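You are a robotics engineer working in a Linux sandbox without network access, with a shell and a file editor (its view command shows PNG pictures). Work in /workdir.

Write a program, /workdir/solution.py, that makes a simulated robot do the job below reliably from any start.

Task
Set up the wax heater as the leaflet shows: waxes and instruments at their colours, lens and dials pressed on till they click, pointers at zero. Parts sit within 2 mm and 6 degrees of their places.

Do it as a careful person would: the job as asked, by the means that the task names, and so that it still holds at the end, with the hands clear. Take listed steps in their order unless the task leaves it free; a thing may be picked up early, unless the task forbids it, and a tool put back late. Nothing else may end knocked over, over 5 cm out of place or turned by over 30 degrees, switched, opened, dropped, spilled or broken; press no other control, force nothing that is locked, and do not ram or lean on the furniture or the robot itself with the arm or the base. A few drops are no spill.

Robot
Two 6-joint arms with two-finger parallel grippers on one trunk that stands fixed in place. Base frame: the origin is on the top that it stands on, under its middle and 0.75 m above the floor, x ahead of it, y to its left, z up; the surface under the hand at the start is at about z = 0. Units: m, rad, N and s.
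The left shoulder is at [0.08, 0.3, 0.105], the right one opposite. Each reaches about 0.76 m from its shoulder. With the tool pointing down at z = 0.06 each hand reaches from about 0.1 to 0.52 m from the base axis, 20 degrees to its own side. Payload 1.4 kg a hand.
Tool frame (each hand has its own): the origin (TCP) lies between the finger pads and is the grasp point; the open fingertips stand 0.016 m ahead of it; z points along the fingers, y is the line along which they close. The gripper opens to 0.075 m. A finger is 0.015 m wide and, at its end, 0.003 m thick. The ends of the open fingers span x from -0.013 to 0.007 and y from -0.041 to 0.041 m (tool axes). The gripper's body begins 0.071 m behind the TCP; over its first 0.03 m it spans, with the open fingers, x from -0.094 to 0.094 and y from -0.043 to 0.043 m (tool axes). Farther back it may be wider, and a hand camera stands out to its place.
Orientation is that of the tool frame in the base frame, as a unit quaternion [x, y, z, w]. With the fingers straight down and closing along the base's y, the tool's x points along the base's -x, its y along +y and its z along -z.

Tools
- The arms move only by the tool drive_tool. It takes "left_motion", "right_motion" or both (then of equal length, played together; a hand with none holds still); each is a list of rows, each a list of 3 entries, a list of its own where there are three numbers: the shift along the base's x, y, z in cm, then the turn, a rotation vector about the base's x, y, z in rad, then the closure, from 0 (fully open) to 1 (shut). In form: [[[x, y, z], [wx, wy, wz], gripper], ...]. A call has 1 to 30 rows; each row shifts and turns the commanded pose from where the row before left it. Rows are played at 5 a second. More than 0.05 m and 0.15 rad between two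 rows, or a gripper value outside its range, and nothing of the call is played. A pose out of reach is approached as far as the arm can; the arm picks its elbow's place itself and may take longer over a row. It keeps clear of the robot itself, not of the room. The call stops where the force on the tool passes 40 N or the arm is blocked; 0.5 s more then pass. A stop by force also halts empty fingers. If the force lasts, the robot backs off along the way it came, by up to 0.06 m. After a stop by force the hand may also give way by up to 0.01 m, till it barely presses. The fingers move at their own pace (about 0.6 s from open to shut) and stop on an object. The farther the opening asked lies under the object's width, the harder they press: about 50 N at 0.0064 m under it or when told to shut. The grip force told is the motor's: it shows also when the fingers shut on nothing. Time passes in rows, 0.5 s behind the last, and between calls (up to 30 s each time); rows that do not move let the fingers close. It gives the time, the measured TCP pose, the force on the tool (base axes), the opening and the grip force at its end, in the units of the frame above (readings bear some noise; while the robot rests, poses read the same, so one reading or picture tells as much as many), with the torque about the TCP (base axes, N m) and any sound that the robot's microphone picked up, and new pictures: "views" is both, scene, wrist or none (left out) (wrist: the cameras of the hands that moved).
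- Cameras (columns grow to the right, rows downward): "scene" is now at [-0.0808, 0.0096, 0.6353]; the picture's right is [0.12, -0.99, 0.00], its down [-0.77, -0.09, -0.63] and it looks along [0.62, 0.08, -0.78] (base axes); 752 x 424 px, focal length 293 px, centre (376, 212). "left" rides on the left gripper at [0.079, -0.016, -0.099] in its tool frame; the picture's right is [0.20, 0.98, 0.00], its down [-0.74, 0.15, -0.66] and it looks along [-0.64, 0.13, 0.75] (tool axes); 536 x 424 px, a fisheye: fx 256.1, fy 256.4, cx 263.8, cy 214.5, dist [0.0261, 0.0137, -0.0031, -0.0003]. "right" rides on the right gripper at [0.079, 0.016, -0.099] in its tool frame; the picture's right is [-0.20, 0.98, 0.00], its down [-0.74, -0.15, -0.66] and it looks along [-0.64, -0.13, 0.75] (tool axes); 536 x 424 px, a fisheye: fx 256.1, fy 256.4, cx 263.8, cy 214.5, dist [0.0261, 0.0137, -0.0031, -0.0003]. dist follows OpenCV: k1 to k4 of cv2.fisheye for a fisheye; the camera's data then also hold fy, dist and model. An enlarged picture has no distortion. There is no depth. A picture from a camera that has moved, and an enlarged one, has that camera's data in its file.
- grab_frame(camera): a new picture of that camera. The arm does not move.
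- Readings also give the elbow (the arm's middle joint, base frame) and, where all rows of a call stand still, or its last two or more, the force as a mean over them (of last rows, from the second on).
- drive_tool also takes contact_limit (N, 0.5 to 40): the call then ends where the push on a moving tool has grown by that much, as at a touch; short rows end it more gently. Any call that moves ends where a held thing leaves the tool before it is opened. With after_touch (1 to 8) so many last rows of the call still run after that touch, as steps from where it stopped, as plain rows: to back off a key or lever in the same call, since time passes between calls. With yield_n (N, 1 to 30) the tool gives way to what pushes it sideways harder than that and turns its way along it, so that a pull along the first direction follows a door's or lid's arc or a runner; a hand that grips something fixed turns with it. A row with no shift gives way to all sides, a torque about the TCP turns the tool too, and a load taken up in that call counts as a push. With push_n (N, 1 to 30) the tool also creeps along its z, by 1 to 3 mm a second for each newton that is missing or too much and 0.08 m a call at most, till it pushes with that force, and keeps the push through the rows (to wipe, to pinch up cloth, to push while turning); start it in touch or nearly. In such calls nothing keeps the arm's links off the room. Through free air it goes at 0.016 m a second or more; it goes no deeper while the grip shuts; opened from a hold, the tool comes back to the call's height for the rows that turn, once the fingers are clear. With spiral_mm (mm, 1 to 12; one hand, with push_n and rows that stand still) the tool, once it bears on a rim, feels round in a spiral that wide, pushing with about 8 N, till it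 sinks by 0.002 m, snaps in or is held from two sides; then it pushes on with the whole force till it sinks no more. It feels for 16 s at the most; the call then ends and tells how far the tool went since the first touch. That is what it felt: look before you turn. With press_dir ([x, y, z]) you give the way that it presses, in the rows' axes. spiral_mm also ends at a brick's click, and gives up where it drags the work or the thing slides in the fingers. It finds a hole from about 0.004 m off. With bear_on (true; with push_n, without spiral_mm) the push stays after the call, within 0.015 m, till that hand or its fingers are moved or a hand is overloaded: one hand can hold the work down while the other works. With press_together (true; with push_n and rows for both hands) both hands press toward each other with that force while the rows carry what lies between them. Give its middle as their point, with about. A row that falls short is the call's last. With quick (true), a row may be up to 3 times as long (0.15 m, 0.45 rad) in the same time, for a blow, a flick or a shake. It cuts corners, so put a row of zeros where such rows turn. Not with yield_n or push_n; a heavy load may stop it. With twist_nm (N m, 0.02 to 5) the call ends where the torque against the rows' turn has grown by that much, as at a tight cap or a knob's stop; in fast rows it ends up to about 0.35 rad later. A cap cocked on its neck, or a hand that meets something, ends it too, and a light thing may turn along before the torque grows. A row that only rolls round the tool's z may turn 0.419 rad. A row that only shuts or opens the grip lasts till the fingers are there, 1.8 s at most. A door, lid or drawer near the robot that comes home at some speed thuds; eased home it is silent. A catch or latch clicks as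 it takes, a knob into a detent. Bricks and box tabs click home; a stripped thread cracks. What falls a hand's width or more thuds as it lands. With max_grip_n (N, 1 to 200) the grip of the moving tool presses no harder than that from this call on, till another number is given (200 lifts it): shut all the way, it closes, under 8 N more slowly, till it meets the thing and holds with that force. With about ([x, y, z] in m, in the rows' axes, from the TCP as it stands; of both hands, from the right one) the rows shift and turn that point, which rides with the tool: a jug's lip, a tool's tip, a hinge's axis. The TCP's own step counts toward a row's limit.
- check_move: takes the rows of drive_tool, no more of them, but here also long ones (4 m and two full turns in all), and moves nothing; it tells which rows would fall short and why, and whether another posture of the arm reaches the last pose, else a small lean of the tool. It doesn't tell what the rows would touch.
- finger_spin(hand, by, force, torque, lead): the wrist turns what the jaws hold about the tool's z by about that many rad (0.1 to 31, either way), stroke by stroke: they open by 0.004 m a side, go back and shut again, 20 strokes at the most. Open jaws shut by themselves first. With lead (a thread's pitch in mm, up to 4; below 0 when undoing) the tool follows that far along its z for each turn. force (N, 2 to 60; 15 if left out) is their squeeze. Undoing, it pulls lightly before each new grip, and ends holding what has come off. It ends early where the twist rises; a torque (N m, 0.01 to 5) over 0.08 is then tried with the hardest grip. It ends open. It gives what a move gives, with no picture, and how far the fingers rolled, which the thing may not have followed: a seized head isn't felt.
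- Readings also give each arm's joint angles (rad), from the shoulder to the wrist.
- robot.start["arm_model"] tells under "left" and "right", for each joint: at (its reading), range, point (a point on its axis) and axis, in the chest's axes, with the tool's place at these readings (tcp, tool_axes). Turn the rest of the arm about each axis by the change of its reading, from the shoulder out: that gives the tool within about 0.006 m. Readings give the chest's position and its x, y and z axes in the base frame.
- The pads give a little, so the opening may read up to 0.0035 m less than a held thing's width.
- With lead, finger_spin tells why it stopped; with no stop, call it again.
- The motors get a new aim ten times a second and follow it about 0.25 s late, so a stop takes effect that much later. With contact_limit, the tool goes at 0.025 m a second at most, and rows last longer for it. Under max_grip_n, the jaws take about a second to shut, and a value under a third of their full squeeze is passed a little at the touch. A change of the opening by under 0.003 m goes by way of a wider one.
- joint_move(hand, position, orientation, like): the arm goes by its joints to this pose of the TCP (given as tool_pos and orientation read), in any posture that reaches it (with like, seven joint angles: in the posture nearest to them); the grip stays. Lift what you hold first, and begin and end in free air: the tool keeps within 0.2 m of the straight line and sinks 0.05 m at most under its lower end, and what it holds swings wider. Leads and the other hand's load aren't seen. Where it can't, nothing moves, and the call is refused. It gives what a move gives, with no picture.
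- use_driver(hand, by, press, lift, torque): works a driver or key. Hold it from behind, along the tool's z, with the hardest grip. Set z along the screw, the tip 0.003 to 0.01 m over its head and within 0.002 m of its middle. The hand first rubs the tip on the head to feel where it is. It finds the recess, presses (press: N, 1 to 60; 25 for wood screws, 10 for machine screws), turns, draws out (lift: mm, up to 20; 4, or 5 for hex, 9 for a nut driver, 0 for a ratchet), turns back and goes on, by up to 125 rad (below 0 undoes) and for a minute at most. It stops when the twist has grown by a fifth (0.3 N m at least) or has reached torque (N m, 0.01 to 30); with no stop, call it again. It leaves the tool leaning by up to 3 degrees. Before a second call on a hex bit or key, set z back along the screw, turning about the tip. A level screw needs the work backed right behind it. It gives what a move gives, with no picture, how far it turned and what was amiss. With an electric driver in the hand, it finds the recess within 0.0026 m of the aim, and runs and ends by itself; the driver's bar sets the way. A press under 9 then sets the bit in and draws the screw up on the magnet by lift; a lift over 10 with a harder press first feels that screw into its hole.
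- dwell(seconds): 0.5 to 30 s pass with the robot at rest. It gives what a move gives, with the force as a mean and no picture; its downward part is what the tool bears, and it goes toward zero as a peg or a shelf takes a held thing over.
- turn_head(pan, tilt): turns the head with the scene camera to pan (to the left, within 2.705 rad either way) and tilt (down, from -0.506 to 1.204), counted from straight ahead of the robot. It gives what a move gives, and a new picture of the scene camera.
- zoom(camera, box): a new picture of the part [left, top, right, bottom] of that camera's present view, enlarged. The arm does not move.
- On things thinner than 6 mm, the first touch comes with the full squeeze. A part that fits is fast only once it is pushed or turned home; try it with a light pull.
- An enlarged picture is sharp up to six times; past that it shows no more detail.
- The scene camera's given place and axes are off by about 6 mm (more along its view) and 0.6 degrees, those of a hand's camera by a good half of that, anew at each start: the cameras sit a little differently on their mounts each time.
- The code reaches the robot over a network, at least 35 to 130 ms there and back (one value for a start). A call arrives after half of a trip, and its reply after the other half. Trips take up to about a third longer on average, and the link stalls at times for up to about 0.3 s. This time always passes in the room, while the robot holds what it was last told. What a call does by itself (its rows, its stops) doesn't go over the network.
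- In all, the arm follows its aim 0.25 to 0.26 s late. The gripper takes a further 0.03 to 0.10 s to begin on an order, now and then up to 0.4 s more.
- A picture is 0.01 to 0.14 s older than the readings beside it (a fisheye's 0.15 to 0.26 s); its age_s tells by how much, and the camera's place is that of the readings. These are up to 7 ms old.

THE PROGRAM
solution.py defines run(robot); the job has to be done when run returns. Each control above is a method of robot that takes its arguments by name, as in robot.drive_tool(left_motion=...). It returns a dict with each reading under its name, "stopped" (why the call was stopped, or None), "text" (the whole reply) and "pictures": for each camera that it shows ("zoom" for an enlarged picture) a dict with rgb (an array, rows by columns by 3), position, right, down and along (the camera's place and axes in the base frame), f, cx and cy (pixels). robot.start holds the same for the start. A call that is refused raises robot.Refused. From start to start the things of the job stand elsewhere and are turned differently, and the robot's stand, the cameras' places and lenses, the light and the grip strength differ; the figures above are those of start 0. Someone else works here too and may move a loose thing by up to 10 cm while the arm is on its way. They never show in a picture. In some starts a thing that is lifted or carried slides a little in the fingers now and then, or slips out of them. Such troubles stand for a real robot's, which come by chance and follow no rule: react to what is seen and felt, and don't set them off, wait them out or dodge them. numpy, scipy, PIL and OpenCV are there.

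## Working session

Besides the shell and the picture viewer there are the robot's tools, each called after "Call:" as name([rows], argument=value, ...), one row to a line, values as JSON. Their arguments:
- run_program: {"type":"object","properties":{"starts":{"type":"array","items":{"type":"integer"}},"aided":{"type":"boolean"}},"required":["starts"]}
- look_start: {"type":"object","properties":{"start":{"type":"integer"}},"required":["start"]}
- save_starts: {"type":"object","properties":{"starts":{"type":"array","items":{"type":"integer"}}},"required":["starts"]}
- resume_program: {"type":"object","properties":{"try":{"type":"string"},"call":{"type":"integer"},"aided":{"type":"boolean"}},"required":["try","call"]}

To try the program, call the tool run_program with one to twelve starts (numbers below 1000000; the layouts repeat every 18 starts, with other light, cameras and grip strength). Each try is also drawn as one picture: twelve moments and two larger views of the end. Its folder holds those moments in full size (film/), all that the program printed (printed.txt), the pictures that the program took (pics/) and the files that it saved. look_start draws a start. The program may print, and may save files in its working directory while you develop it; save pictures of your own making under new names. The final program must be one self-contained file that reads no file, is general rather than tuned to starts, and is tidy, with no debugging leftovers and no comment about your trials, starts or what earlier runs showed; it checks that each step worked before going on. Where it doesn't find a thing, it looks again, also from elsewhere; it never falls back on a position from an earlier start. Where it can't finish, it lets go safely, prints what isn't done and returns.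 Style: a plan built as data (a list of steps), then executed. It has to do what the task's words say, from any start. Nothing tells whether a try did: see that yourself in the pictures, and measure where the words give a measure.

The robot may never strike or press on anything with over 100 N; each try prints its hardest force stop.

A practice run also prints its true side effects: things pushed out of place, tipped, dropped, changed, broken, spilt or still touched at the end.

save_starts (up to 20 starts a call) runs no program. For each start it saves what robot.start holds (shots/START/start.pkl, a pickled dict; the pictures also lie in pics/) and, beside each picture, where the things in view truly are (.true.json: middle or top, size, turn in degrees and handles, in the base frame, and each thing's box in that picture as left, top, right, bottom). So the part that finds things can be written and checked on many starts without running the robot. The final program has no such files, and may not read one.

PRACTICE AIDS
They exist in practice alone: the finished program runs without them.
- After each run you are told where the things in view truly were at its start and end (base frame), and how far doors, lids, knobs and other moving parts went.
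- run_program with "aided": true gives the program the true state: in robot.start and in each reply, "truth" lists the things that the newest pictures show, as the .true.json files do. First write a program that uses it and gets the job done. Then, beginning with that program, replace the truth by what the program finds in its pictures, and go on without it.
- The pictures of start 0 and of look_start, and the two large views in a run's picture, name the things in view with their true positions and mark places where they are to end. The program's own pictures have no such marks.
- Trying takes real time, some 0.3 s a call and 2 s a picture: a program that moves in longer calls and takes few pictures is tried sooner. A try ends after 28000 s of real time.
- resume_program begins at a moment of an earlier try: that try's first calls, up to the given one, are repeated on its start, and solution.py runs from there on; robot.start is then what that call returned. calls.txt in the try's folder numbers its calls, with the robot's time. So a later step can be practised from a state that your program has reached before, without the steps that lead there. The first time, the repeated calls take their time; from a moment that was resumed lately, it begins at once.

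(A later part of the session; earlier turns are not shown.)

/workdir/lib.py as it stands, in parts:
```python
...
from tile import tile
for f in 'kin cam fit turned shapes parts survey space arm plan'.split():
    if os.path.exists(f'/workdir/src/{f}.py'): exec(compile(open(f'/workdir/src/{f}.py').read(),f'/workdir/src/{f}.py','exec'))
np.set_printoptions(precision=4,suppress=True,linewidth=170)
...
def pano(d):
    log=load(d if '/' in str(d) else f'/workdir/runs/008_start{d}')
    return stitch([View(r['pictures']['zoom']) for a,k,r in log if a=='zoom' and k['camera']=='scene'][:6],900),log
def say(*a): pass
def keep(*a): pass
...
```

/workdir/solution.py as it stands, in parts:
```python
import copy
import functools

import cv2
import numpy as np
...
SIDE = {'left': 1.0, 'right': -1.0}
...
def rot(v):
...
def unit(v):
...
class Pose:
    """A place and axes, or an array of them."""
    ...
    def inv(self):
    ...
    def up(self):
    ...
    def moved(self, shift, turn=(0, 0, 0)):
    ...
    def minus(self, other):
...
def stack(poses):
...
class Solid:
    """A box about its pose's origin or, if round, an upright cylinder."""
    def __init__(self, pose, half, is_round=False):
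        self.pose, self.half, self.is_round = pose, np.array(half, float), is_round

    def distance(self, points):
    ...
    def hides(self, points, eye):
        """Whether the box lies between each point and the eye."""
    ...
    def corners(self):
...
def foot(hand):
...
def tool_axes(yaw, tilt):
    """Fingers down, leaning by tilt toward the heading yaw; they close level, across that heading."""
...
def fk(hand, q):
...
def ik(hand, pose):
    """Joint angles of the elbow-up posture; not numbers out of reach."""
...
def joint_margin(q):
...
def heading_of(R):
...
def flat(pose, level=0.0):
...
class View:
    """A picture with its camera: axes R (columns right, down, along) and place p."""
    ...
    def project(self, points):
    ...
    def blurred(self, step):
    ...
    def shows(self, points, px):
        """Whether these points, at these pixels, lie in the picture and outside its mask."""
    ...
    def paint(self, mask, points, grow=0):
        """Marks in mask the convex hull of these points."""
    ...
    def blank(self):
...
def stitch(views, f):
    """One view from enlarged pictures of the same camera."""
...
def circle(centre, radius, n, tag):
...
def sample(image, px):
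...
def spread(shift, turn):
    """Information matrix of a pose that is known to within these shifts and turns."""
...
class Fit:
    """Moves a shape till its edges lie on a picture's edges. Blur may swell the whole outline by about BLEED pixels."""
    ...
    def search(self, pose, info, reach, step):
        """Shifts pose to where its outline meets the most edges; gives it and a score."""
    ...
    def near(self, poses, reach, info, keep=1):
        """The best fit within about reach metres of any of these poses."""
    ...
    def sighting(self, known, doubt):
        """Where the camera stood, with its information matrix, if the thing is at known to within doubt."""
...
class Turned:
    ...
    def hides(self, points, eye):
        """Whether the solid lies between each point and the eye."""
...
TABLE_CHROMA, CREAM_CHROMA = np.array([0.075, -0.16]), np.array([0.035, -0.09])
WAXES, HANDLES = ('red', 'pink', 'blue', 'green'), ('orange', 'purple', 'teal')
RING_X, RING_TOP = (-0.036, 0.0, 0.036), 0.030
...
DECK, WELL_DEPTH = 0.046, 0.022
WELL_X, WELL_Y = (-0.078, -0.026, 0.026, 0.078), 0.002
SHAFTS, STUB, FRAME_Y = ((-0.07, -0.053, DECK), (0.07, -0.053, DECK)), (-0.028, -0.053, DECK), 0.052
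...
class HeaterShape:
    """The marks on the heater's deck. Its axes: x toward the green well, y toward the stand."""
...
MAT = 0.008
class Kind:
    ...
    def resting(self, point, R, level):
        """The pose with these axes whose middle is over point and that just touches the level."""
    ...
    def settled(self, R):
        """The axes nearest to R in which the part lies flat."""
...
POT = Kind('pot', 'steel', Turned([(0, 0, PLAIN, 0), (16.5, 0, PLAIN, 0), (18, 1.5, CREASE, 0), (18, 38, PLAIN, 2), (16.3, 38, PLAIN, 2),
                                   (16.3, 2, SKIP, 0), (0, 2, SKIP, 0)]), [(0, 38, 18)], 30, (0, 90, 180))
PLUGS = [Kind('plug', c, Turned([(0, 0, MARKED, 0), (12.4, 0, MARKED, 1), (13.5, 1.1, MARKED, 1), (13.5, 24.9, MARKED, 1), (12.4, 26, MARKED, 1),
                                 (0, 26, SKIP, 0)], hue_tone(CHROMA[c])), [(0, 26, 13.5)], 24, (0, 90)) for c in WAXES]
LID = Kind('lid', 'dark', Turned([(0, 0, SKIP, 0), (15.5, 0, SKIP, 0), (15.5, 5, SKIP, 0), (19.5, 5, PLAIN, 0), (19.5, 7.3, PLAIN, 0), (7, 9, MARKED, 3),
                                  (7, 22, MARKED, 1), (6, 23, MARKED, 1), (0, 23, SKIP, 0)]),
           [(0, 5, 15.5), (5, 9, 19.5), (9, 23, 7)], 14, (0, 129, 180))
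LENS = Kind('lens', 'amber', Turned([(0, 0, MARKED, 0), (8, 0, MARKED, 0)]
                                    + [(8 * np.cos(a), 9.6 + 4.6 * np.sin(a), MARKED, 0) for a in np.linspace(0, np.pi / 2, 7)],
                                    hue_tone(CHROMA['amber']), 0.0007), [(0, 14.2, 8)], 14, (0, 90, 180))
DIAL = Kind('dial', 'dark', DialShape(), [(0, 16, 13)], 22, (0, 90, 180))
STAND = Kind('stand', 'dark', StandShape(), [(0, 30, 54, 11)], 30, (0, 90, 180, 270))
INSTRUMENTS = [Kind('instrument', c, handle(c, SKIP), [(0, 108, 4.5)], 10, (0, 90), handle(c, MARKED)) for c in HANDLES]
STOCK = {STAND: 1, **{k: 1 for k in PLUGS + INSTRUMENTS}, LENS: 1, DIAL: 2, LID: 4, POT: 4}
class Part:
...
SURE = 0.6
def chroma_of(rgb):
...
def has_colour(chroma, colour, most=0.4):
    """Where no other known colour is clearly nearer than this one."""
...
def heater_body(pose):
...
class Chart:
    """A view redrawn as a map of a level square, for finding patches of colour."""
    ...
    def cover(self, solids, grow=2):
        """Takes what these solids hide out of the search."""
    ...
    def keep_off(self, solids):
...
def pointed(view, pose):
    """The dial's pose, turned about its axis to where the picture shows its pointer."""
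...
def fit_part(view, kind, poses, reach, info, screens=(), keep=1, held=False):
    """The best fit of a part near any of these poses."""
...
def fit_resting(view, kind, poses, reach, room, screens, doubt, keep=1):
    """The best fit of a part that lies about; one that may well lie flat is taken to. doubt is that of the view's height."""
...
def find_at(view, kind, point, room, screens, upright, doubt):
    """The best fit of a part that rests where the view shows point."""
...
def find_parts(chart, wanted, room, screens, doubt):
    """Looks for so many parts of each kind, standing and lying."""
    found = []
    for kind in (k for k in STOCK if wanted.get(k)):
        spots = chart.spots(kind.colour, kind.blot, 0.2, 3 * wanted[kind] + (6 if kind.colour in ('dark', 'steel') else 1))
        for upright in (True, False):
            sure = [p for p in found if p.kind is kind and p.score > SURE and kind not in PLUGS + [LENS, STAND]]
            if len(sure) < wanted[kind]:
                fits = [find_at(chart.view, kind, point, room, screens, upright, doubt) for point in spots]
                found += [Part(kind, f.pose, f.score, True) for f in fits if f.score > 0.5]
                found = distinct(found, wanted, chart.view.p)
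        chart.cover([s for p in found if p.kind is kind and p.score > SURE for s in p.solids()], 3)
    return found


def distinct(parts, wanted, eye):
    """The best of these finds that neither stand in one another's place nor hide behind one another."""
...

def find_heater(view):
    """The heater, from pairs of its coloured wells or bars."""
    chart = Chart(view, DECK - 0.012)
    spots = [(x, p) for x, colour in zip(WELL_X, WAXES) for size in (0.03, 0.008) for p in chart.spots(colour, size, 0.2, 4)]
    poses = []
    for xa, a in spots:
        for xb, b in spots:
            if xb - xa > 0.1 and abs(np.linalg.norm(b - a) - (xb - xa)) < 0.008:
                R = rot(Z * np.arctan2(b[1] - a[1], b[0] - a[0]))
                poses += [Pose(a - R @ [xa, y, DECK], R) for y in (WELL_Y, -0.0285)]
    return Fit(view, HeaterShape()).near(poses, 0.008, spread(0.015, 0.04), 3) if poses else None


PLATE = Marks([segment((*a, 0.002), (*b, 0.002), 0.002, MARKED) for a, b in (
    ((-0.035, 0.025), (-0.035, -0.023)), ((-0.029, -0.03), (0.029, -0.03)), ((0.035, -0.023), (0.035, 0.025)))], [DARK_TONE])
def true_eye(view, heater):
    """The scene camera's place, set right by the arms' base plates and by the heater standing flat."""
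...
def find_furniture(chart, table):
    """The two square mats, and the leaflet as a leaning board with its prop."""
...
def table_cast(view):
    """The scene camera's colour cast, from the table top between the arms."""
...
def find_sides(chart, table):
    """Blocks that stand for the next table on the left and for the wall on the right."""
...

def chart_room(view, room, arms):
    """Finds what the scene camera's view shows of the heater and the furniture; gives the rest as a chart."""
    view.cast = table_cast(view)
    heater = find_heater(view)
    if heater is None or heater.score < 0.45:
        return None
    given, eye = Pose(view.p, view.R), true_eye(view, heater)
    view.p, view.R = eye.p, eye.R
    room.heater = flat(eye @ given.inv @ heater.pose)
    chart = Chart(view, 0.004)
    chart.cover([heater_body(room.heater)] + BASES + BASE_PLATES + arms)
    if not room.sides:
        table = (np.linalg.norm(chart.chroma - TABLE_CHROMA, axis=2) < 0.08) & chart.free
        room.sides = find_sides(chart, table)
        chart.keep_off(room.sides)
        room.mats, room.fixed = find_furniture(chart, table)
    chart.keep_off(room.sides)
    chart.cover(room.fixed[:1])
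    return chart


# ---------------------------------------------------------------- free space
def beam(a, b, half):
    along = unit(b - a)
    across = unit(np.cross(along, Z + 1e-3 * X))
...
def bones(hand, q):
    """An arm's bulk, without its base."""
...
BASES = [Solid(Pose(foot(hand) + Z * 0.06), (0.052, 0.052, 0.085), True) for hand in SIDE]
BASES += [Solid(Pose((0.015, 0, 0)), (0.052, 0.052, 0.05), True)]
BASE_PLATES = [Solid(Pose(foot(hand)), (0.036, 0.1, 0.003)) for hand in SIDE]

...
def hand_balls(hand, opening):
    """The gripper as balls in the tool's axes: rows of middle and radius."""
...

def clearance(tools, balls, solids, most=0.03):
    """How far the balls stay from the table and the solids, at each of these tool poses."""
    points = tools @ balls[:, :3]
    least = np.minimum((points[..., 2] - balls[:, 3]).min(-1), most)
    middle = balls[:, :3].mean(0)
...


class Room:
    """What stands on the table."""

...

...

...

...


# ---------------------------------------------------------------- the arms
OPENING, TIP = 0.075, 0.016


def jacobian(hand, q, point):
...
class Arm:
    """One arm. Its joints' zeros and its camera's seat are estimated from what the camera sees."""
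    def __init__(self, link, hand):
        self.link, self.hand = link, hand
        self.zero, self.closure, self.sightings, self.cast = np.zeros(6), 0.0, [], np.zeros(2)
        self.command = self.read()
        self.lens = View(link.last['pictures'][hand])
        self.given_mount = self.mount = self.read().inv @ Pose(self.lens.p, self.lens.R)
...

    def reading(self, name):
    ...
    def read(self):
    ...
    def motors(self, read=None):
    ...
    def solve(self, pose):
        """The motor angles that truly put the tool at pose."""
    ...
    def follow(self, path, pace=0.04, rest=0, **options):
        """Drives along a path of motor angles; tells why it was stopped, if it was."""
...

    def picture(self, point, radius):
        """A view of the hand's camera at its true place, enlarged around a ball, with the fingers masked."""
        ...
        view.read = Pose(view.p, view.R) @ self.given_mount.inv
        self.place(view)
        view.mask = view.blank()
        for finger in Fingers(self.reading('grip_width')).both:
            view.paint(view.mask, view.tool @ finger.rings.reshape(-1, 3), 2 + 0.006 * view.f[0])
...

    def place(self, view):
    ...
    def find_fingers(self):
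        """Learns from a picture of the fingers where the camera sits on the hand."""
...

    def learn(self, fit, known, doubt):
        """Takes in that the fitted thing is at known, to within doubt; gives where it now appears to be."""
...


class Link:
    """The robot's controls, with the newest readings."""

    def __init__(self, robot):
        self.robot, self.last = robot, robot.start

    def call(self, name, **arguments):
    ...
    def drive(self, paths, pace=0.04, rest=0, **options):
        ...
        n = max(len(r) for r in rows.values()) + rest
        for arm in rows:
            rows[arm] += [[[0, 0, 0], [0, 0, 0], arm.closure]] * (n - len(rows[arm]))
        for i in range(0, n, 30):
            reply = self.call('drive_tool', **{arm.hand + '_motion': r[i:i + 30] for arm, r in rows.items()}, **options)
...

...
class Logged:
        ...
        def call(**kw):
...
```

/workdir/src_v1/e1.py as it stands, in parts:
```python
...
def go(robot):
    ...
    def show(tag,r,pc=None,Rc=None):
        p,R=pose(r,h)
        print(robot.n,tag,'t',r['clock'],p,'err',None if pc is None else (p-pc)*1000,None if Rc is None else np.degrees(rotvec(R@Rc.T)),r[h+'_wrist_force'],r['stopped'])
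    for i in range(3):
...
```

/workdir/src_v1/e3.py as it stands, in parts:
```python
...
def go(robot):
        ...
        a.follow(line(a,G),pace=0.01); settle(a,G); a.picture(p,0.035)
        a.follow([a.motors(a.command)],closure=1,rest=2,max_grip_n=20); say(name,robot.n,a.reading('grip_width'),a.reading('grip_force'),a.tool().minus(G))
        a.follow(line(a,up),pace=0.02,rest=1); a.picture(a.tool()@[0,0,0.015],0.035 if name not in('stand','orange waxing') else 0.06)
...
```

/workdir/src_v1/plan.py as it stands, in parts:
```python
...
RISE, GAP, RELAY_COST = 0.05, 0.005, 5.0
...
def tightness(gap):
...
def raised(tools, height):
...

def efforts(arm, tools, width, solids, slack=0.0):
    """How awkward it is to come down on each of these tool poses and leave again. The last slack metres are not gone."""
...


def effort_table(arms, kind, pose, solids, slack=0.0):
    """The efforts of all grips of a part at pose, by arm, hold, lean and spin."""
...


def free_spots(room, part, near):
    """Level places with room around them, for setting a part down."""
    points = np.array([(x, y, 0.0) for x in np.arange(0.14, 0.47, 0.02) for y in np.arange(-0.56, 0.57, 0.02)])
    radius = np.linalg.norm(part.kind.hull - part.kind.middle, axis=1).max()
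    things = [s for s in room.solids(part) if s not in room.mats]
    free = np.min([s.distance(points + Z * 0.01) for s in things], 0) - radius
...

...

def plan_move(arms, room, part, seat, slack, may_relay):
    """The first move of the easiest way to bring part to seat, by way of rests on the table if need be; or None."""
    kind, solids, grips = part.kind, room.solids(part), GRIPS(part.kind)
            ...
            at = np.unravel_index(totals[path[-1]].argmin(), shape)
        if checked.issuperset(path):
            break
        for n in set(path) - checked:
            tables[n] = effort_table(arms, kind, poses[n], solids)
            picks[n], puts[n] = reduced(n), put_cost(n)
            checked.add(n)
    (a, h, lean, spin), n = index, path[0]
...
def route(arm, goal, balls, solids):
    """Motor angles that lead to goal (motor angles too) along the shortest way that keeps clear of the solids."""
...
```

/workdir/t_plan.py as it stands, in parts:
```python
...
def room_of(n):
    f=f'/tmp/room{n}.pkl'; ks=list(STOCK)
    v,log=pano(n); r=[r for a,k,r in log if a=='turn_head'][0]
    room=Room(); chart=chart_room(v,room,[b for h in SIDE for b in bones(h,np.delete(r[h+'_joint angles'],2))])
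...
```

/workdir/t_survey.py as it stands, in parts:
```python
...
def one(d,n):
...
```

View /tmp/t.png

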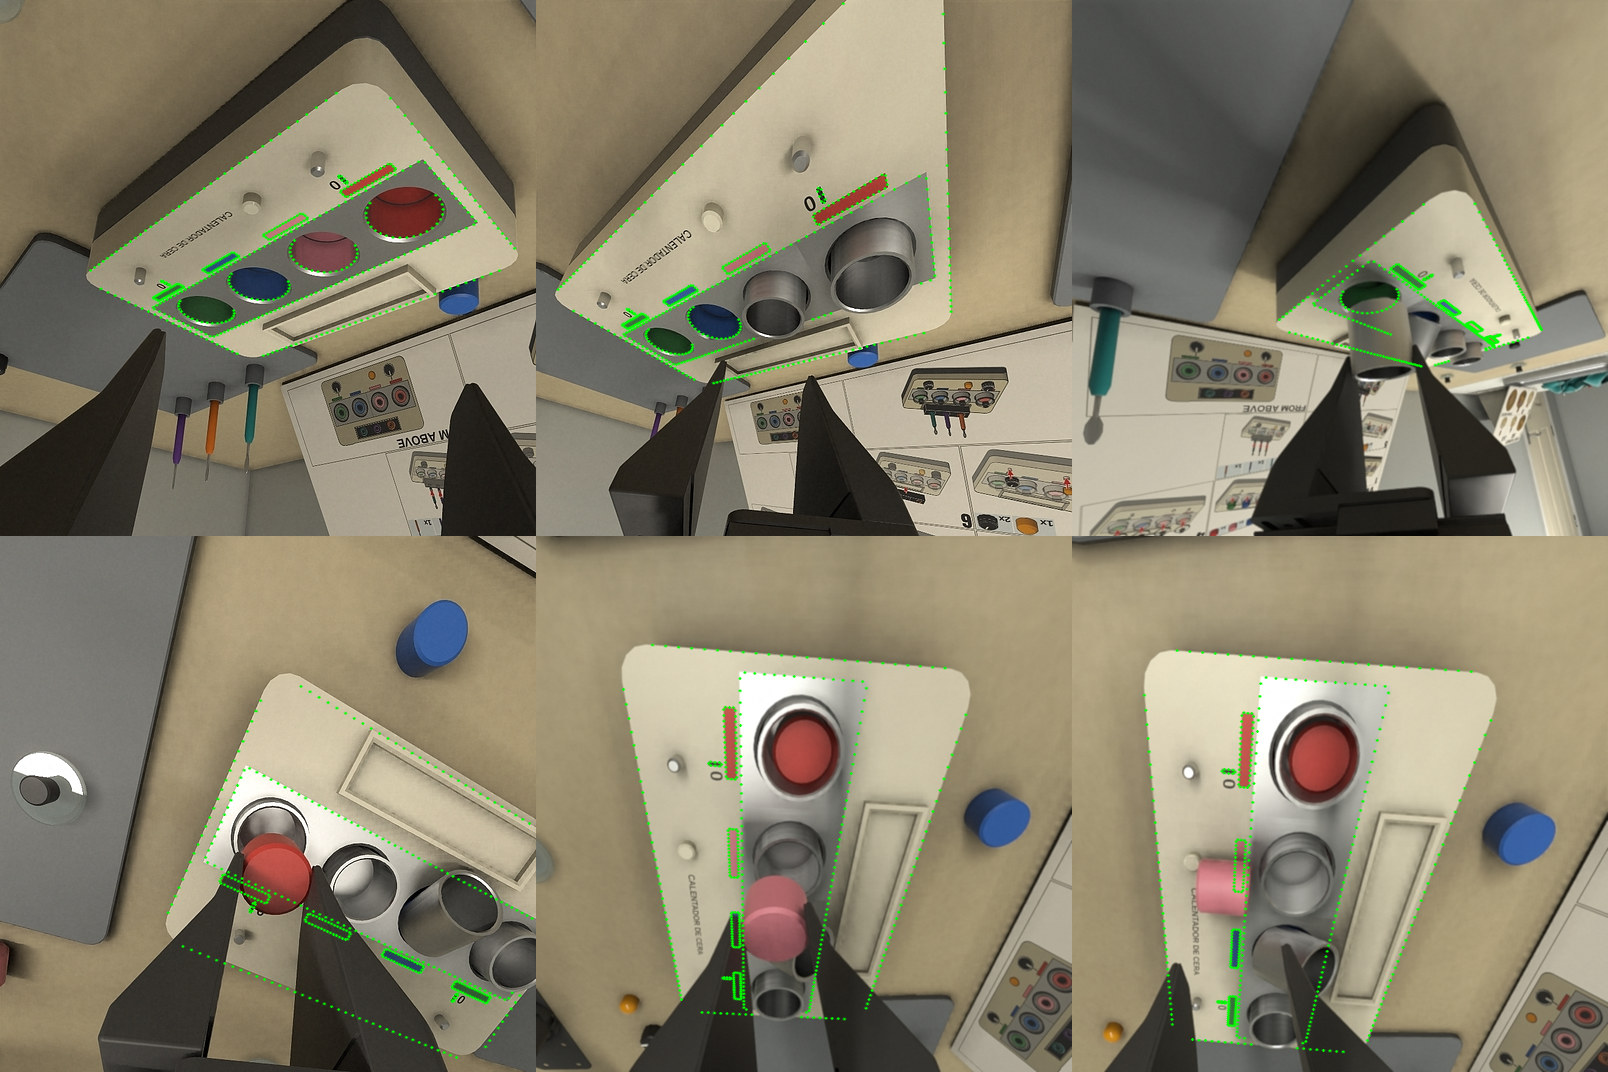

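```bash
cd /workdir; cat > ed.py <<'E'
def sub(f,a,b):
    f='/workdir/src/'+f+'.py'; s=open(f).read(); assert s.count(a)==1,(f,a,s.count(a)); open(f,'w').write(s.replace(a,b))
def cut(f,a,z,b):
    "replace from a up to (not including) z; z=None: to the end"
    f='/workdir/src/'+f+'.py'; s=open(f).read(); assert s.count(a)==1,(f,a,s.count(a)); i=s.index(a); j=len(s) if z is None else s.index(z,i+1); open(f,'w').write(s[:i]+b+s[j:])
E
python3 - <<'E'
from ed import *
sub('kin','import functools\n','import functools\nimport re\n')
# ---- space
sub('space','''BASE_PLATES = [''','''POST = beam(np.array([0.015, 0, 0.05]), np.array([-0.2, 0, 0.6]), 0.02)
BASE_PLATES = [''')
cut('space','class Room:',None,'''TRIM = [Solid(Pose((0, FRAME_Y, DECK)), (0.0586, 0.0157, 0.005)), Solid(Pose(STUB), (0.0045, 0.0045, 0.006), True)]
TRIM += [Solid(Pose(p), (0.003, 0.003, 0.009), True) for p in SHAFTS]


class Room:
    """What stands on the table. done: the steps whose parts sit on the heater; ghosts: finds that proved false."""

    def __init__(self):
        self.heater, self.eye = None, None
        self.mats, self.sides, self.leaflet, self.holders = [], [], [], []
        self.loose, self.done, self.ghosts = [], [], []

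    def level(self, point):
        """The height of what lies under a point."""
        under = [s for s in self.mats + BASE_PLATES + [heater_body(self.heater)] if s.distance(point * [1, 1, 0] + Z * 0.001) < 0]
        return max([s.pose.p[2] + s.half[2] for s in under], default=0.0)

    def fitted(self, heater, without=None):
        """The solids of the parts that sit on a heater at that pose."""
        return [s for step in self.done if step is not without for s in step.kind.solids(heater @ step.seat)]

    def heater_shape(self):
        return HeaterShape(self.fitted(Pose(Z * 0)))

    def unfitted(self):
        return {kind: n - sum(step.kind is kind for step in self.done) for kind, n in STOCK.items()}

    def missing(self):
        return {kind: n - sum(part.kind is kind for part in self.loose) for kind, n in self.unfitted().items()}

    def solids(self, without=None):
        heater = [heater_body(self.heater)] + [Solid(self.heater @ s.pose, s.half, s.is_round) for s in TRIM] + self.fitted(self.heater)
        parts = [s for part in self.loose if part is not without for s in part.solids()]
        return BASES + BASE_PLATES + [POST] + self.mats + self.sides + self.leaflet + self.holders + heater + parts
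''')
# ---- survey
cut('survey','def find_heater(view):','PLATE = Marks','''def find_loose(view, room, wanted, known, doubt, centre, half, on_deck):
    """The wanted parts that a view shows on the table and, if asked, on the heater's deck; known: solids that are accounted for."""
    body, fitted = heater_body(room.heater), room.fitted(room.heater)
    chart = Chart(view, 0.004, centre, half)
    chart.cover([body] + fitted + BASES + BASE_PLATES + room.leaflet[:1] + known)
    chart.keep_off(room.sides)
    found = find_parts(chart, wanted, room, [body] + fitted, doubt)
    if on_deck and np.all(np.abs(room.heater.p[:2] - centre) < np.add(half, 0.05)):
        chart = Chart(view, DECK, room.heater.p[:2], (0.14, 0.14))
        chart.cover(fitted + known + [s for part in found if part.score > SURE for s in part.solids()])
        chart.free &= body.distance(chart.points) < 0.016
        found += find_parts(chart, wanted, room, fitted, doubt)
    return [part for part in distinct(found, wanted, view.p) if part.score > 0.55]


def refind_heater(view, room, reach):
    """The heater, within reach of where it was."""
    turns = (0, -0.15, 0.15, -0.3, 0.3, -0.45, 0.45)[:7 if reach > 0.05 else 1]
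    fit = Fit(view, room.heater_shape()).near([room.heater.moved(Z * 0, Z * a) for a in turns], reach, spread(0.015, 0.08), 3)
    wider = copy.copy(fit).run(fit.pose if reach > 0.03 else room.heater, spread(0.02, 0.08), 0.04 * view.f[0])
    return max(fit, wider, key=lambda f: f.score)


def find_heater(view):
    """The heater, from pairs of its coloured wells or bars."""
    chart = Chart(view, DECK - 0.012)
    spots = [(x, p) for x, colour in zip(WELL_X, WAXES) for size in (0.03, 0.008) for p in chart.spots(colour, size, 0.2, 4)]
    poses = []
    for xa, a in spots:
        for xb, b in spots:
            if xb - xa > 0.1 and abs(np.linalg.norm(b - a) - (xb - xa)) < 0.008:
                R = rot(Z * np.arctan2(b[1] - a[1], b[0] - a[0]))
                poses += [Pose(a - R @ [xa, y, DECK], R) for y in (WELL_Y, -0.0285)]
    return Fit(view, HeaterShape()).near(poses, 0.008, spread(0.015, 0.04), 3) if poses else None


''')
sub('survey','''                found += [Part(kind, f.pose, f.score, True) for f in fits if f.score > 0.5]
''','''                parts = [Part(kind, f.pose, f.score) for f in fits if f.score > 0.5]
                found += [p for p in parts if not any(g.kind is kind and np.linalg.norm(g.middle - p.middle) < 0.006 for g in room.ghosts)]
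''')
cut('survey','def chart_room(',None,'''def chart_room(view, room, arms):
    """Finds what the scene camera's view shows of the heater and the furniture; tells whether the heater is there."""
    view.cast = table_cast(view)
    if room.eye is None:
        heater = find_heater(view)
        if heater is None or heater.score < 0.45:
            return False
        room.eye = true_eye(view, heater)
        room.heater = flat(room.eye @ Pose(view.p, view.R).inv @ heater.pose)
    view.p, view.R = room.eye.p, room.eye.R
    if room.sides:
        heater = max((refind_heater(view, room, reach) for reach in (0.008, 0.12)), key=lambda f: f.score)
        if heater.score < 0.4:
            return False
        if np.linalg.norm(heater.pose.minus(room.heater) * [1, 1, 0, 0, 0, 0.1]) > 0.004:
            room.heater = flat(heater.pose)
    chart = Chart(view, 0.004)
    chart.cover([heater_body(room.heater)] + room.fitted(room.heater) + BASES + BASE_PLATES + arms)
    table = (np.linalg.norm(chart.chroma - TABLE_CHROMA, axis=2) < 0.08) & chart.free
    room.sides = room.sides or find_sides(chart, table)
    chart.keep_off(room.sides)
    room.mats, room.leaflet = find_furniture(chart, table)
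    return True
''')
# ---- arm
sub('arm','OPENING, TIP = 0.075, 0.016\n','OPENING, TIP = 0.075, 0.016\nSTIFFNESS = np.array([80, 80, 80, 10, 10, 10])\n')
sub('arm','''        self.command = self.read()
        self.lens''','''        self.command, self.rests = self.read(), 2
        self.lens''')
sub('arm','''    def picture(self, point, radius):''','''    def rest(self):
        """Takes in that the arm stands free where it was told to: after a stop, its command is known only roughly."""
        self.rests += 1
        self.command = self.command.moved(*np.split(self.read().minus(self.command) / self.rests, 2))

    def pushing(self, motors, point, force):
        """The command under which the arm, held at these motor angles, pushes with that force at that point."""
        return motors + jacobian(self.hand, motors + self.zero, point)[:3].T @ force / STIFFNESS

    def reaches(self, tools):
        """Whether the robot's guard against hitting itself lets the tool go through these poses."""
        start, goals = self.motors(self.command), self.solve(tools)
        poses = [self.command] + [fk(self.hand, q) for q in [*np.linspace(start, goals[0], 5)[1:-1], *goals]]
        rows = [[(d[:3] * 100).tolist(), d[3:].tolist(), self.closure] for d in (b.minus(a) for a, b in zip(poses, poses[1:]))]
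        short = re.search(r'fall short: row ([\\d, ]+)', self.link.call('check_move', **{self.hand + '_motion': rows})['text'])
        return not short or max(map(int, re.findall(r'\\d+', short[1]))) < 4

    def picture(self, point, radius):''')
cut('arm','    def learn(self, fit, known, doubt):','class Link:','''    def learn(self, fit, known, doubt, is_datum=False):
        """Takes in that the fitted thing is at known, to within doubt; gives where it now appears to be.
        All datum sightings are of one thing, whose place on the table is estimated along with the arm."""
        view = fit.view
        eye, info = fit.sighting(known, doubt)
        seen = Pose(view.p, view.R).inv @ fit.pose
        datum = np.array([[*X, 0, 0, 0], [*Y, 0, 0, 0], [*np.cross(Z, eye.p - known.p), *Z]]).T * is_datum
        self.sightings.append((self.motors(view.read), eye, info - info @ np.linalg.solve(info + spread(0.0007, 0.003), info), datum))
        keep('sighting', self.hand, self.sightings[-1], self.mount_prior)
        seat, seat_info = self.mount_prior
        for turn in range(4):
            H = np.diag(1 / np.array([0.05] * 6 + [1] * 6 + [0.0015, 0.0015, 0.005]) ** 2)
            H[6:12, 6:12] = seat_info
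            g = -H @ np.concatenate([self.zero, self.mount.minus(seat), self.datum])
            for q, eye, weight, datum in self.sightings:
                tool = fk(self.hand, q + self.zero)
                camera = tool @ self.mount
                J = np.hstack([jacobian(self.hand, q + self.zero, camera.p), np.kron(np.eye(2), tool.R), -datum])
                miss = eye.minus(camera) + datum @ self.datum
                weight = weight / (1 + (miss @ weight @ miss / 20 if turn else 0))
                H += J.T @ weight @ J
                g += J.T @ weight @ miss
            d = np.linalg.solve(H, g)
            self.zero, self.mount, self.datum = self.zero + d[:6], self.mount.moved(d[6:9], d[9:12]), self.datum + d[12:]
        self.place(view)
        return Pose(view.p, view.R) @ seen


''')
sub('arm','''        self.zero, self.closure, self.sightings, self.cast = np.zeros(6), 0.0, [], np.zeros(2)
''','''        self.zero, self.datum, self.sightings = np.zeros(6), np.zeros(3), []
        self.closure, self.cast = 0.0, np.zeros(2)
''')
cut('arm','        for i in range(0, n, 30):','        for arm in rows:\n            arm.command = ends','''        self.heard = ''
        for i in range(0, n, 30):
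            reply = self.call('drive_tool', **{arm.hand + '_motion': r[i:i + 30] for arm, r in rows.items()}, **options)
            self.heard += reply['text']
            stopped = reply['stopped'] or ('out of reach' if 'out of reach' in reply['text'] else None)
            if stopped:
                for arm in rows:
                    arm.command, arm.rests = arm.read(), 0
                return stopped
''')
sub('arm','self.robot, self.last = robot, robot.start',"self.robot, self.last, self.heard = robot, robot.start, ''")
# ---- plan
cut('plan','def efforts(','def effort_table','''def rise_of(kind):
    """How far the hand must rise from a grasp to be clear of the part."""
    return 0.08 if kind in INSTRUMENTS else RISE


def efforts(arm, tools, width, solids, slack=0.0, give=0.0):
    """How awkward it is to come down on each of these tool poses and leave again.
    The last slack metres are not gone; give is by how much a way may be tighter than usual."""
    cost = np.full(len(tools.p), np.inf)
    down, roll = -tools.up[:, 2], tools.R[:, 2, 1]
    rows = np.flatnonzero((down > 0.45 - 40 * give) & (np.abs(roll) < 0.6))
    margin = np.minimum(*(joint_margin(arm.solve(raised(tools[rows], h))) for h in (slack, slack + RISE)))
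    rows, margin = (a[margin > 0.05 - 20 * give] for a in (rows, margin))
    cost[rows] = (np.arccos(np.minimum(down[rows], 1)) / 0.55) ** 2 + (roll[rows] / 0.5) ** 2 + 6 * np.exp(-margin / 0.08)
    balls = hand_balls(arm.hand, width + 2 * GAP)
    for height, spare in ((0, 0), (0.02, 0.001), (RISE, 0.006))[:3 if solids else 1]:
        cost[rows] += tightness(clearance(raised(tools[rows], slack + height), balls, solids, 0.02) - spare + give)
        rows = rows[np.isfinite(cost[rows])]
    return cost


''')
sub('plan','def plan_move(arms, room, part, seat, slack, may_relay):\n    """The first move of the easiest way to bring part to seat, by way of rests on the table if need be; or None."""',
 'def plan_move(arms, room, part, seat, slack, may_relay, allows):\n    """The first move of the easiest way to bring part to seat, by way of rests on the table if need be; or None.\n    allows(arm, tool) has the last word on the grasp."""')
sub('plan','''        if checked.issuperset(path):
            break
''','''        if checked.issuperset(path):
            if allows(arms[index[0]], part.pose @ grips.tools[index[1:]]):
                break
            first[index[0], index[1], index[2], index[3]] = np.inf
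            first[index[0], :, max(index[2] - 1, 0):index[2] + 2, max(index[3] - 1, 0):index[3] + 2] += 0.5
''')
s=open('src/plan.py').read()
s+='''

GAZE = unit((-0.36, 0, 0.93))


def polar(hand, radius, azimuth, height, tilt, spin=0.0):
    return Pose(foot(hand) + [radius * np.cos(azimuth), radius * np.sin(azimuth), height], tool_axes(azimuth, tilt) @ rot(-Z * spin))


@functools.lru_cache(None)
def stations(hand):
    """Tool poses in free air from which to look at the table."""
    return stack([polar(hand, r, -SIDE[hand] * a, h, tilt, spin) for r in (0.16, 0.23, 0.3, 0.37, 0.44) for a in np.arange(-2, 1.9, 0.15)
                  for h in (0.14, 0.21) for tilt in (-0.2, 0.1, 0.4) for spin in (0, -0.8, 0.8, -1.5, 1.5)])


def viewpoints(arm, point, room, most):
    """The stations from which the arm's camera sees point best, with their costs."""
    tools = stations(arm.hand)
    eyes = (tools @ arm.mount).p
    far = np.linalg.norm(point - eyes, axis=1)
    sight = (point - eyes) / far[:, None]
    cost = (1 - (sight * (tools.R @ GAZE)).sum(1)) / 0.03 + (1 + sight[:, 2]) / 0.1 + ((far - 0.22) / 0.1) ** 2
    for solid in BASES + room.leaflet + [heater_body(room.heater)]:
        cost[solid.hides(point + Z * 0.01, eyes)] += 10
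    rows = np.argsort(np.where(joint_margin(arm.solve(tools)) > 0.08, cost, np.inf))[:3 * most]
    rows = rows[clearance(tools[rows], hand_balls(arm.hand, OPENING), room.solids(), 0.04) > 0.03][:most]
    return tools[rows], cost[rows]
'''
open('src/plan.py','w').write(s)
E
cat > src/motion.py <<'E'


# ---------------------------------------------------------------- moving
class Trouble(Exception):
    """Something went otherwise than planned."""


SHAKE = np.outer([20, -17, 14, -11, 9, -7, 5, 0], [1, 1, -1, 1, 1, 1]) / 1000
GRIP_FORCE, PRESS_GRIP_FORCE = 22, 50


class Mover:
    """Moves one arm at a time; the other waits, drawn back. held: the move whose part is in the hand."""

    def __init__(self, robot):
        self.link = Link(robot)
        self.arms = [Arm(self.link, hand) for hand in SIDE]
        self.room = Room()
        self.busy, self.held = None, None

    @staticmethod
    def parked(arm):
        return ik(arm.hand, polar(arm.hand, 0.2, 0, 0.5, np.pi / 2))

    @staticmethod
    def check(stopped):
        if stopped:
            raise Trouble(stopped)

    def use(self, arm):
        if self.busy not in (None, arm):
            self.park()
        self.busy = arm

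    def travel(self, arm, goal):
        """Takes the arm through free air to these motor angles."""
        self.use(arm)
        balls = hand_balls(arm.hand, arm.reading('grip_width'))
        if self.held:
            balls = np.vstack([balls, np.pad(self.held.hold @ self.held.part.kind.hull[::3], ((0, 0), (0, 1)))])
        self.check(arm.follow(route(arm, goal, balls, self.room.solids())))

    def hover(self, arm, tool, height):
        """Takes the tool to that height above a pose, or as near to it as the arm reaches."""
        goals = arm.solve(stack([raised(tool, height * share) for share in (1, 0.8, 0.6)]))
        if joint_margin(goals).max() < 0:
            raise Trouble('out of reach')
        self.travel(arm, goals[np.argmax(joint_margin(goals) >= 0)])

    def park(self):
        if self.busy:
            self.travel(self.busy, self.parked(self.busy))
        self.busy = None

    def allows(self, arm, tool):
        """Whether the robot lets the arm come down on a tool pose so near to itself."""
        ways = stack([raised(tool, h) for h in (RISE, 0.02, -0.002)])
        if clearance(ways, hand_balls(arm.hand, 0.05), BASES + [POST], 0.06, False).min() >= 0.06:
            return True
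        self.use(arm)
        return arm.reaches(ways)

    @staticmethod
    def line(arm, tool):
        """Motor angles along the straight way from the present command to a tool pose."""
        start = arm.tool(arm.command)
        d = tool.minus(start)
        n = 1 + int(np.linalg.norm(d[:3]) / 0.02)
        path = arm.solve(stack([start.moved(d[:3] * k / n, d[3:] * k / n) for k in range(1, n + 1)]))
        if joint_margin(path).min() < -0.03:
            raise Trouble('out of reach')
        return list(path)

    def shift(self, arm, way, pace=0.008):
        self.check(arm.follow(self.line(arm, arm.tool(arm.command).moved(way)), pace))

    def settle(self, arm, tool, tolerance=0.001):
        """Goes straight to a tool pose. A fading shake at the end lets the joints slip through their friction."""
        path, trim = self.line(arm, tool), np.zeros(6)
        for _ in range(4):
            self.check(arm.follow(path[:-1] + list(path[-1] + trim + SHAKE), pace=0.02))
            miss = tool.minus(arm.tool())[:3]
            say('  settle', miss * 1000)
            if np.linalg.norm(miss * [1, 1, 0.5]) < 0.004 or arm.rests < 3:
                arm.rest()
            if np.linalg.norm(miss * [1, 1, 0.6]) < tolerance:
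                return
            path, trim = path[-1:], trim + np.clip(0.5 * (path[-1] - arm.motors()), -0.005, 0.005) * (arm.rests > 3)
        if np.linalg.norm(miss) > 0.005:
            raise Trouble('the hand is held up')

    @staticmethod
    def open_to(arm, opening, force=GRIP_FORCE):
        arm.closure = float(np.clip(1 - opening / OPENING, 0, 1))
        arm.follow([arm.motors(arm.command)], max_grip_n=force)

    def withdraw(self, arm, height=RISE):
        """Lifts the hand straight up, as far as it can."""
        for share in (1, 0.8, 0.6, 0.3):
            goal = raised(arm.tool(), height * share)
            if joint_margin(arm.solve(goal)) > 0 and joint_margin(arm.solve(arm.tool(arm.command))) > -0.03:
                return arm.follow(self.line(arm, goal), pace=0.015)
        return arm.follow([arm.motors() - [0, 0.12, 0, 0, 0, 0]], pace=0.015)

    def holds(self):
        """Whether the fingers' opening still tells of the part."""
        return self.held is not None and -0.005 < self.held.arm.reading('grip_width') - self.held.width < 0.004
E
python3 - <<'E'
from ed import *
sub('space','''def clearance(tools, balls, solids, most=0.03):
    """How far the balls stay from the table and the solids, at each of these tool poses."""
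    points = tools @ balls[:, :3]
    least = np.minimum((points[..., 2] - balls[:, 3]).min(-1), most)''','''def clearance(tools, balls, solids, most=0.03, table=True):
    """How far the balls stay from the solids and the table, at each of these tool poses."""
    points = tools @ balls[:, :3]
    least = np.minimum((points[..., 2] - balls[:, 3]).min(-1) + (not table), most)''')
E
cat > src/sight.py <<'E'


# ---------------------------------------------------------------- looking
def in_axes(R, info):
    turn = np.kron(np.eye(2), R)
    return turn @ info @ turn.T


def fit_hold(view, kind, hold):
    """The best fit of a part that the fingers held at hold, and in which it may have slid or turned since."""
    doubt = np.diag(np.array([0.002, 0.0004, 0.002, 0.015, 0.02 if kind is LENS else 0.06, 0.015]) ** 2)
    doubt[3:, 3:] += np.outer(hold.up, hold.up) * 0.1 * kind.is_round
    fit, info, expected = Fit(view, kind.whole), in_axes(view.tool.R, np.linalg.inv(doubt)), view.tool @ hold
    scale = fit.scale(expected.p)

    def attempts(poses, reach, keep):
        found = sorted((fit.search(pose, info, reach * scale, 4) for pose in poses), key=lambda f: -f[1])
        starts = [pose for pose, _ in found[:keep]]
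        starts = [pointed(view, pose) for pose in starts] if kind is DIAL else starts
        return [copy.copy(fit).run(pose, info, 0.001 * scale) for pose in starts]

    ray = unit(expected.p - view.p)
    best = max(attempts([expected], 0.003, 1) + attempts([expected.moved(ray * d) for d in (-0.002, 0.002)], 0.004, 2), key=lambda f: f.score)
    if best.score < 0.72:
        pivot = Pose(Z * (TIP - 0.006))
        turns = np.arange(-5, 6) * 0.15 if kind is not LENS else [0]
        poses = [view.tool @ pivot.moved(Z * d, Y * a) @ pivot.inv @ hold for a in turns for d in (-0.004, 0, 0.004)]
        other = max(attempts(poses, 0.008, 8), key=lambda f: f.score)
        best = other if other.score > best.score + 0.06 else best
    return best


class Watcher(Mover):
    """Keeps the room's picture true. loss: where a part was last lost from sight or from the hand."""
    loss = None

    def start_up(self):
        def lifted(arm):
            d = arm.tool().p - foot(arm.hand)
            return [arm.solve(polar(arm.hand, 0.3, np.arctan2(d[1], d[0]), 0.2, 0.44)), arm.solve(polar(arm.hand, 0.25, 0, 0.28, 0.8)), self.parked(arm)]

        self.check(self.link.drive({arm: lifted(arm) for arm in self.arms}))
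        for closure in (0.8, 0.0):
            for arm in self.arms:
                arm.closure = closure
            self.link.drive({arm: [arm.motors(arm.command)] for arm in self.arms}, rest=2)
            for arm in self.arms:
                arm.find_fingers()
        self.survey()
        for arm in self.arms:
            self.calibrate(arm)
        self.sweep(STOCK)

    def survey(self):
        """Looks over the table with the head's camera."""
        self.park()
        room, tiles = self.room, []
        whole = View(self.link.call('turn_head', pan=0.0, tilt=1.1)['pictures']['scene'])
        size = np.array(whole.rgb.shape[1::-1])
        for centre in [(u, v) for v in (-0.235, 0.215) for u in (-0.76, 0, 0.76)]:
            box = np.clip([whole.c + whole.f * (centre + s * size / 1800) for s in (-1, 1)], 0, size)
            tiles.append(View(self.link.call('zoom', camera='scene', box=box.ravel().tolist())['pictures']['zoom']))
        view, arms = stitch(tiles, 900), [b for arm in self.arms for b in bones(arm.hand, arm.motors() + arm.zero)]
        if not chart_room(view, room, arms):
            raise Trouble('the heater is not in sight')
        found = find_loose(view, room, room.unfitted(), arms, 0.001, (0.36, 0.0), (0.38, 0.9), self.loss is not None)
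        for part in found:
            part.is_surveyed = True
        for part in room.loose:
            part.score = min(part.score, SURE)
        room.loose = distinct(found + room.loose, room.unfitted(), view.p)
        room.holders = room.holders or [Solid(Pose([*p.pose.p[:2], MAT]), (0.009, 0.009, 0.018), True) for p in found if p.kind in INSTRUMENTS]
        say('survey', room.heater.p * 1000, ' '.join('%s:%.2f(%.0f,%.0f,%.1f)' % (p.kind.name[:4], p.score, *p.middle[:2] * 1000, p.pose.up[2]) for p in room.loose))

    def look_at(self, point, arms=None):
        """Takes a hand to where its camera sees point well; gives that arm."""
        options = [(cost - (arm is self.busy), arm, tools[i]) for arm in arms or self.arms
                   for tools, costs in [viewpoints(arm, point, self.room, 8)] for i, cost in enumerate(costs)]
        for _, arm, tool in sorted(options, key=lambda option: option[0]):
            if self.allows(arm, raised(tool, -0.005)):
                self.travel(arm, arm.solve(tool))
                return arm
        raise Trouble('no way to see it')

    def sweep(self, kinds):
        """Searches with the hands' cameras for missing parts of these kinds, first where the head's camera cannot see."""
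        room = self.room
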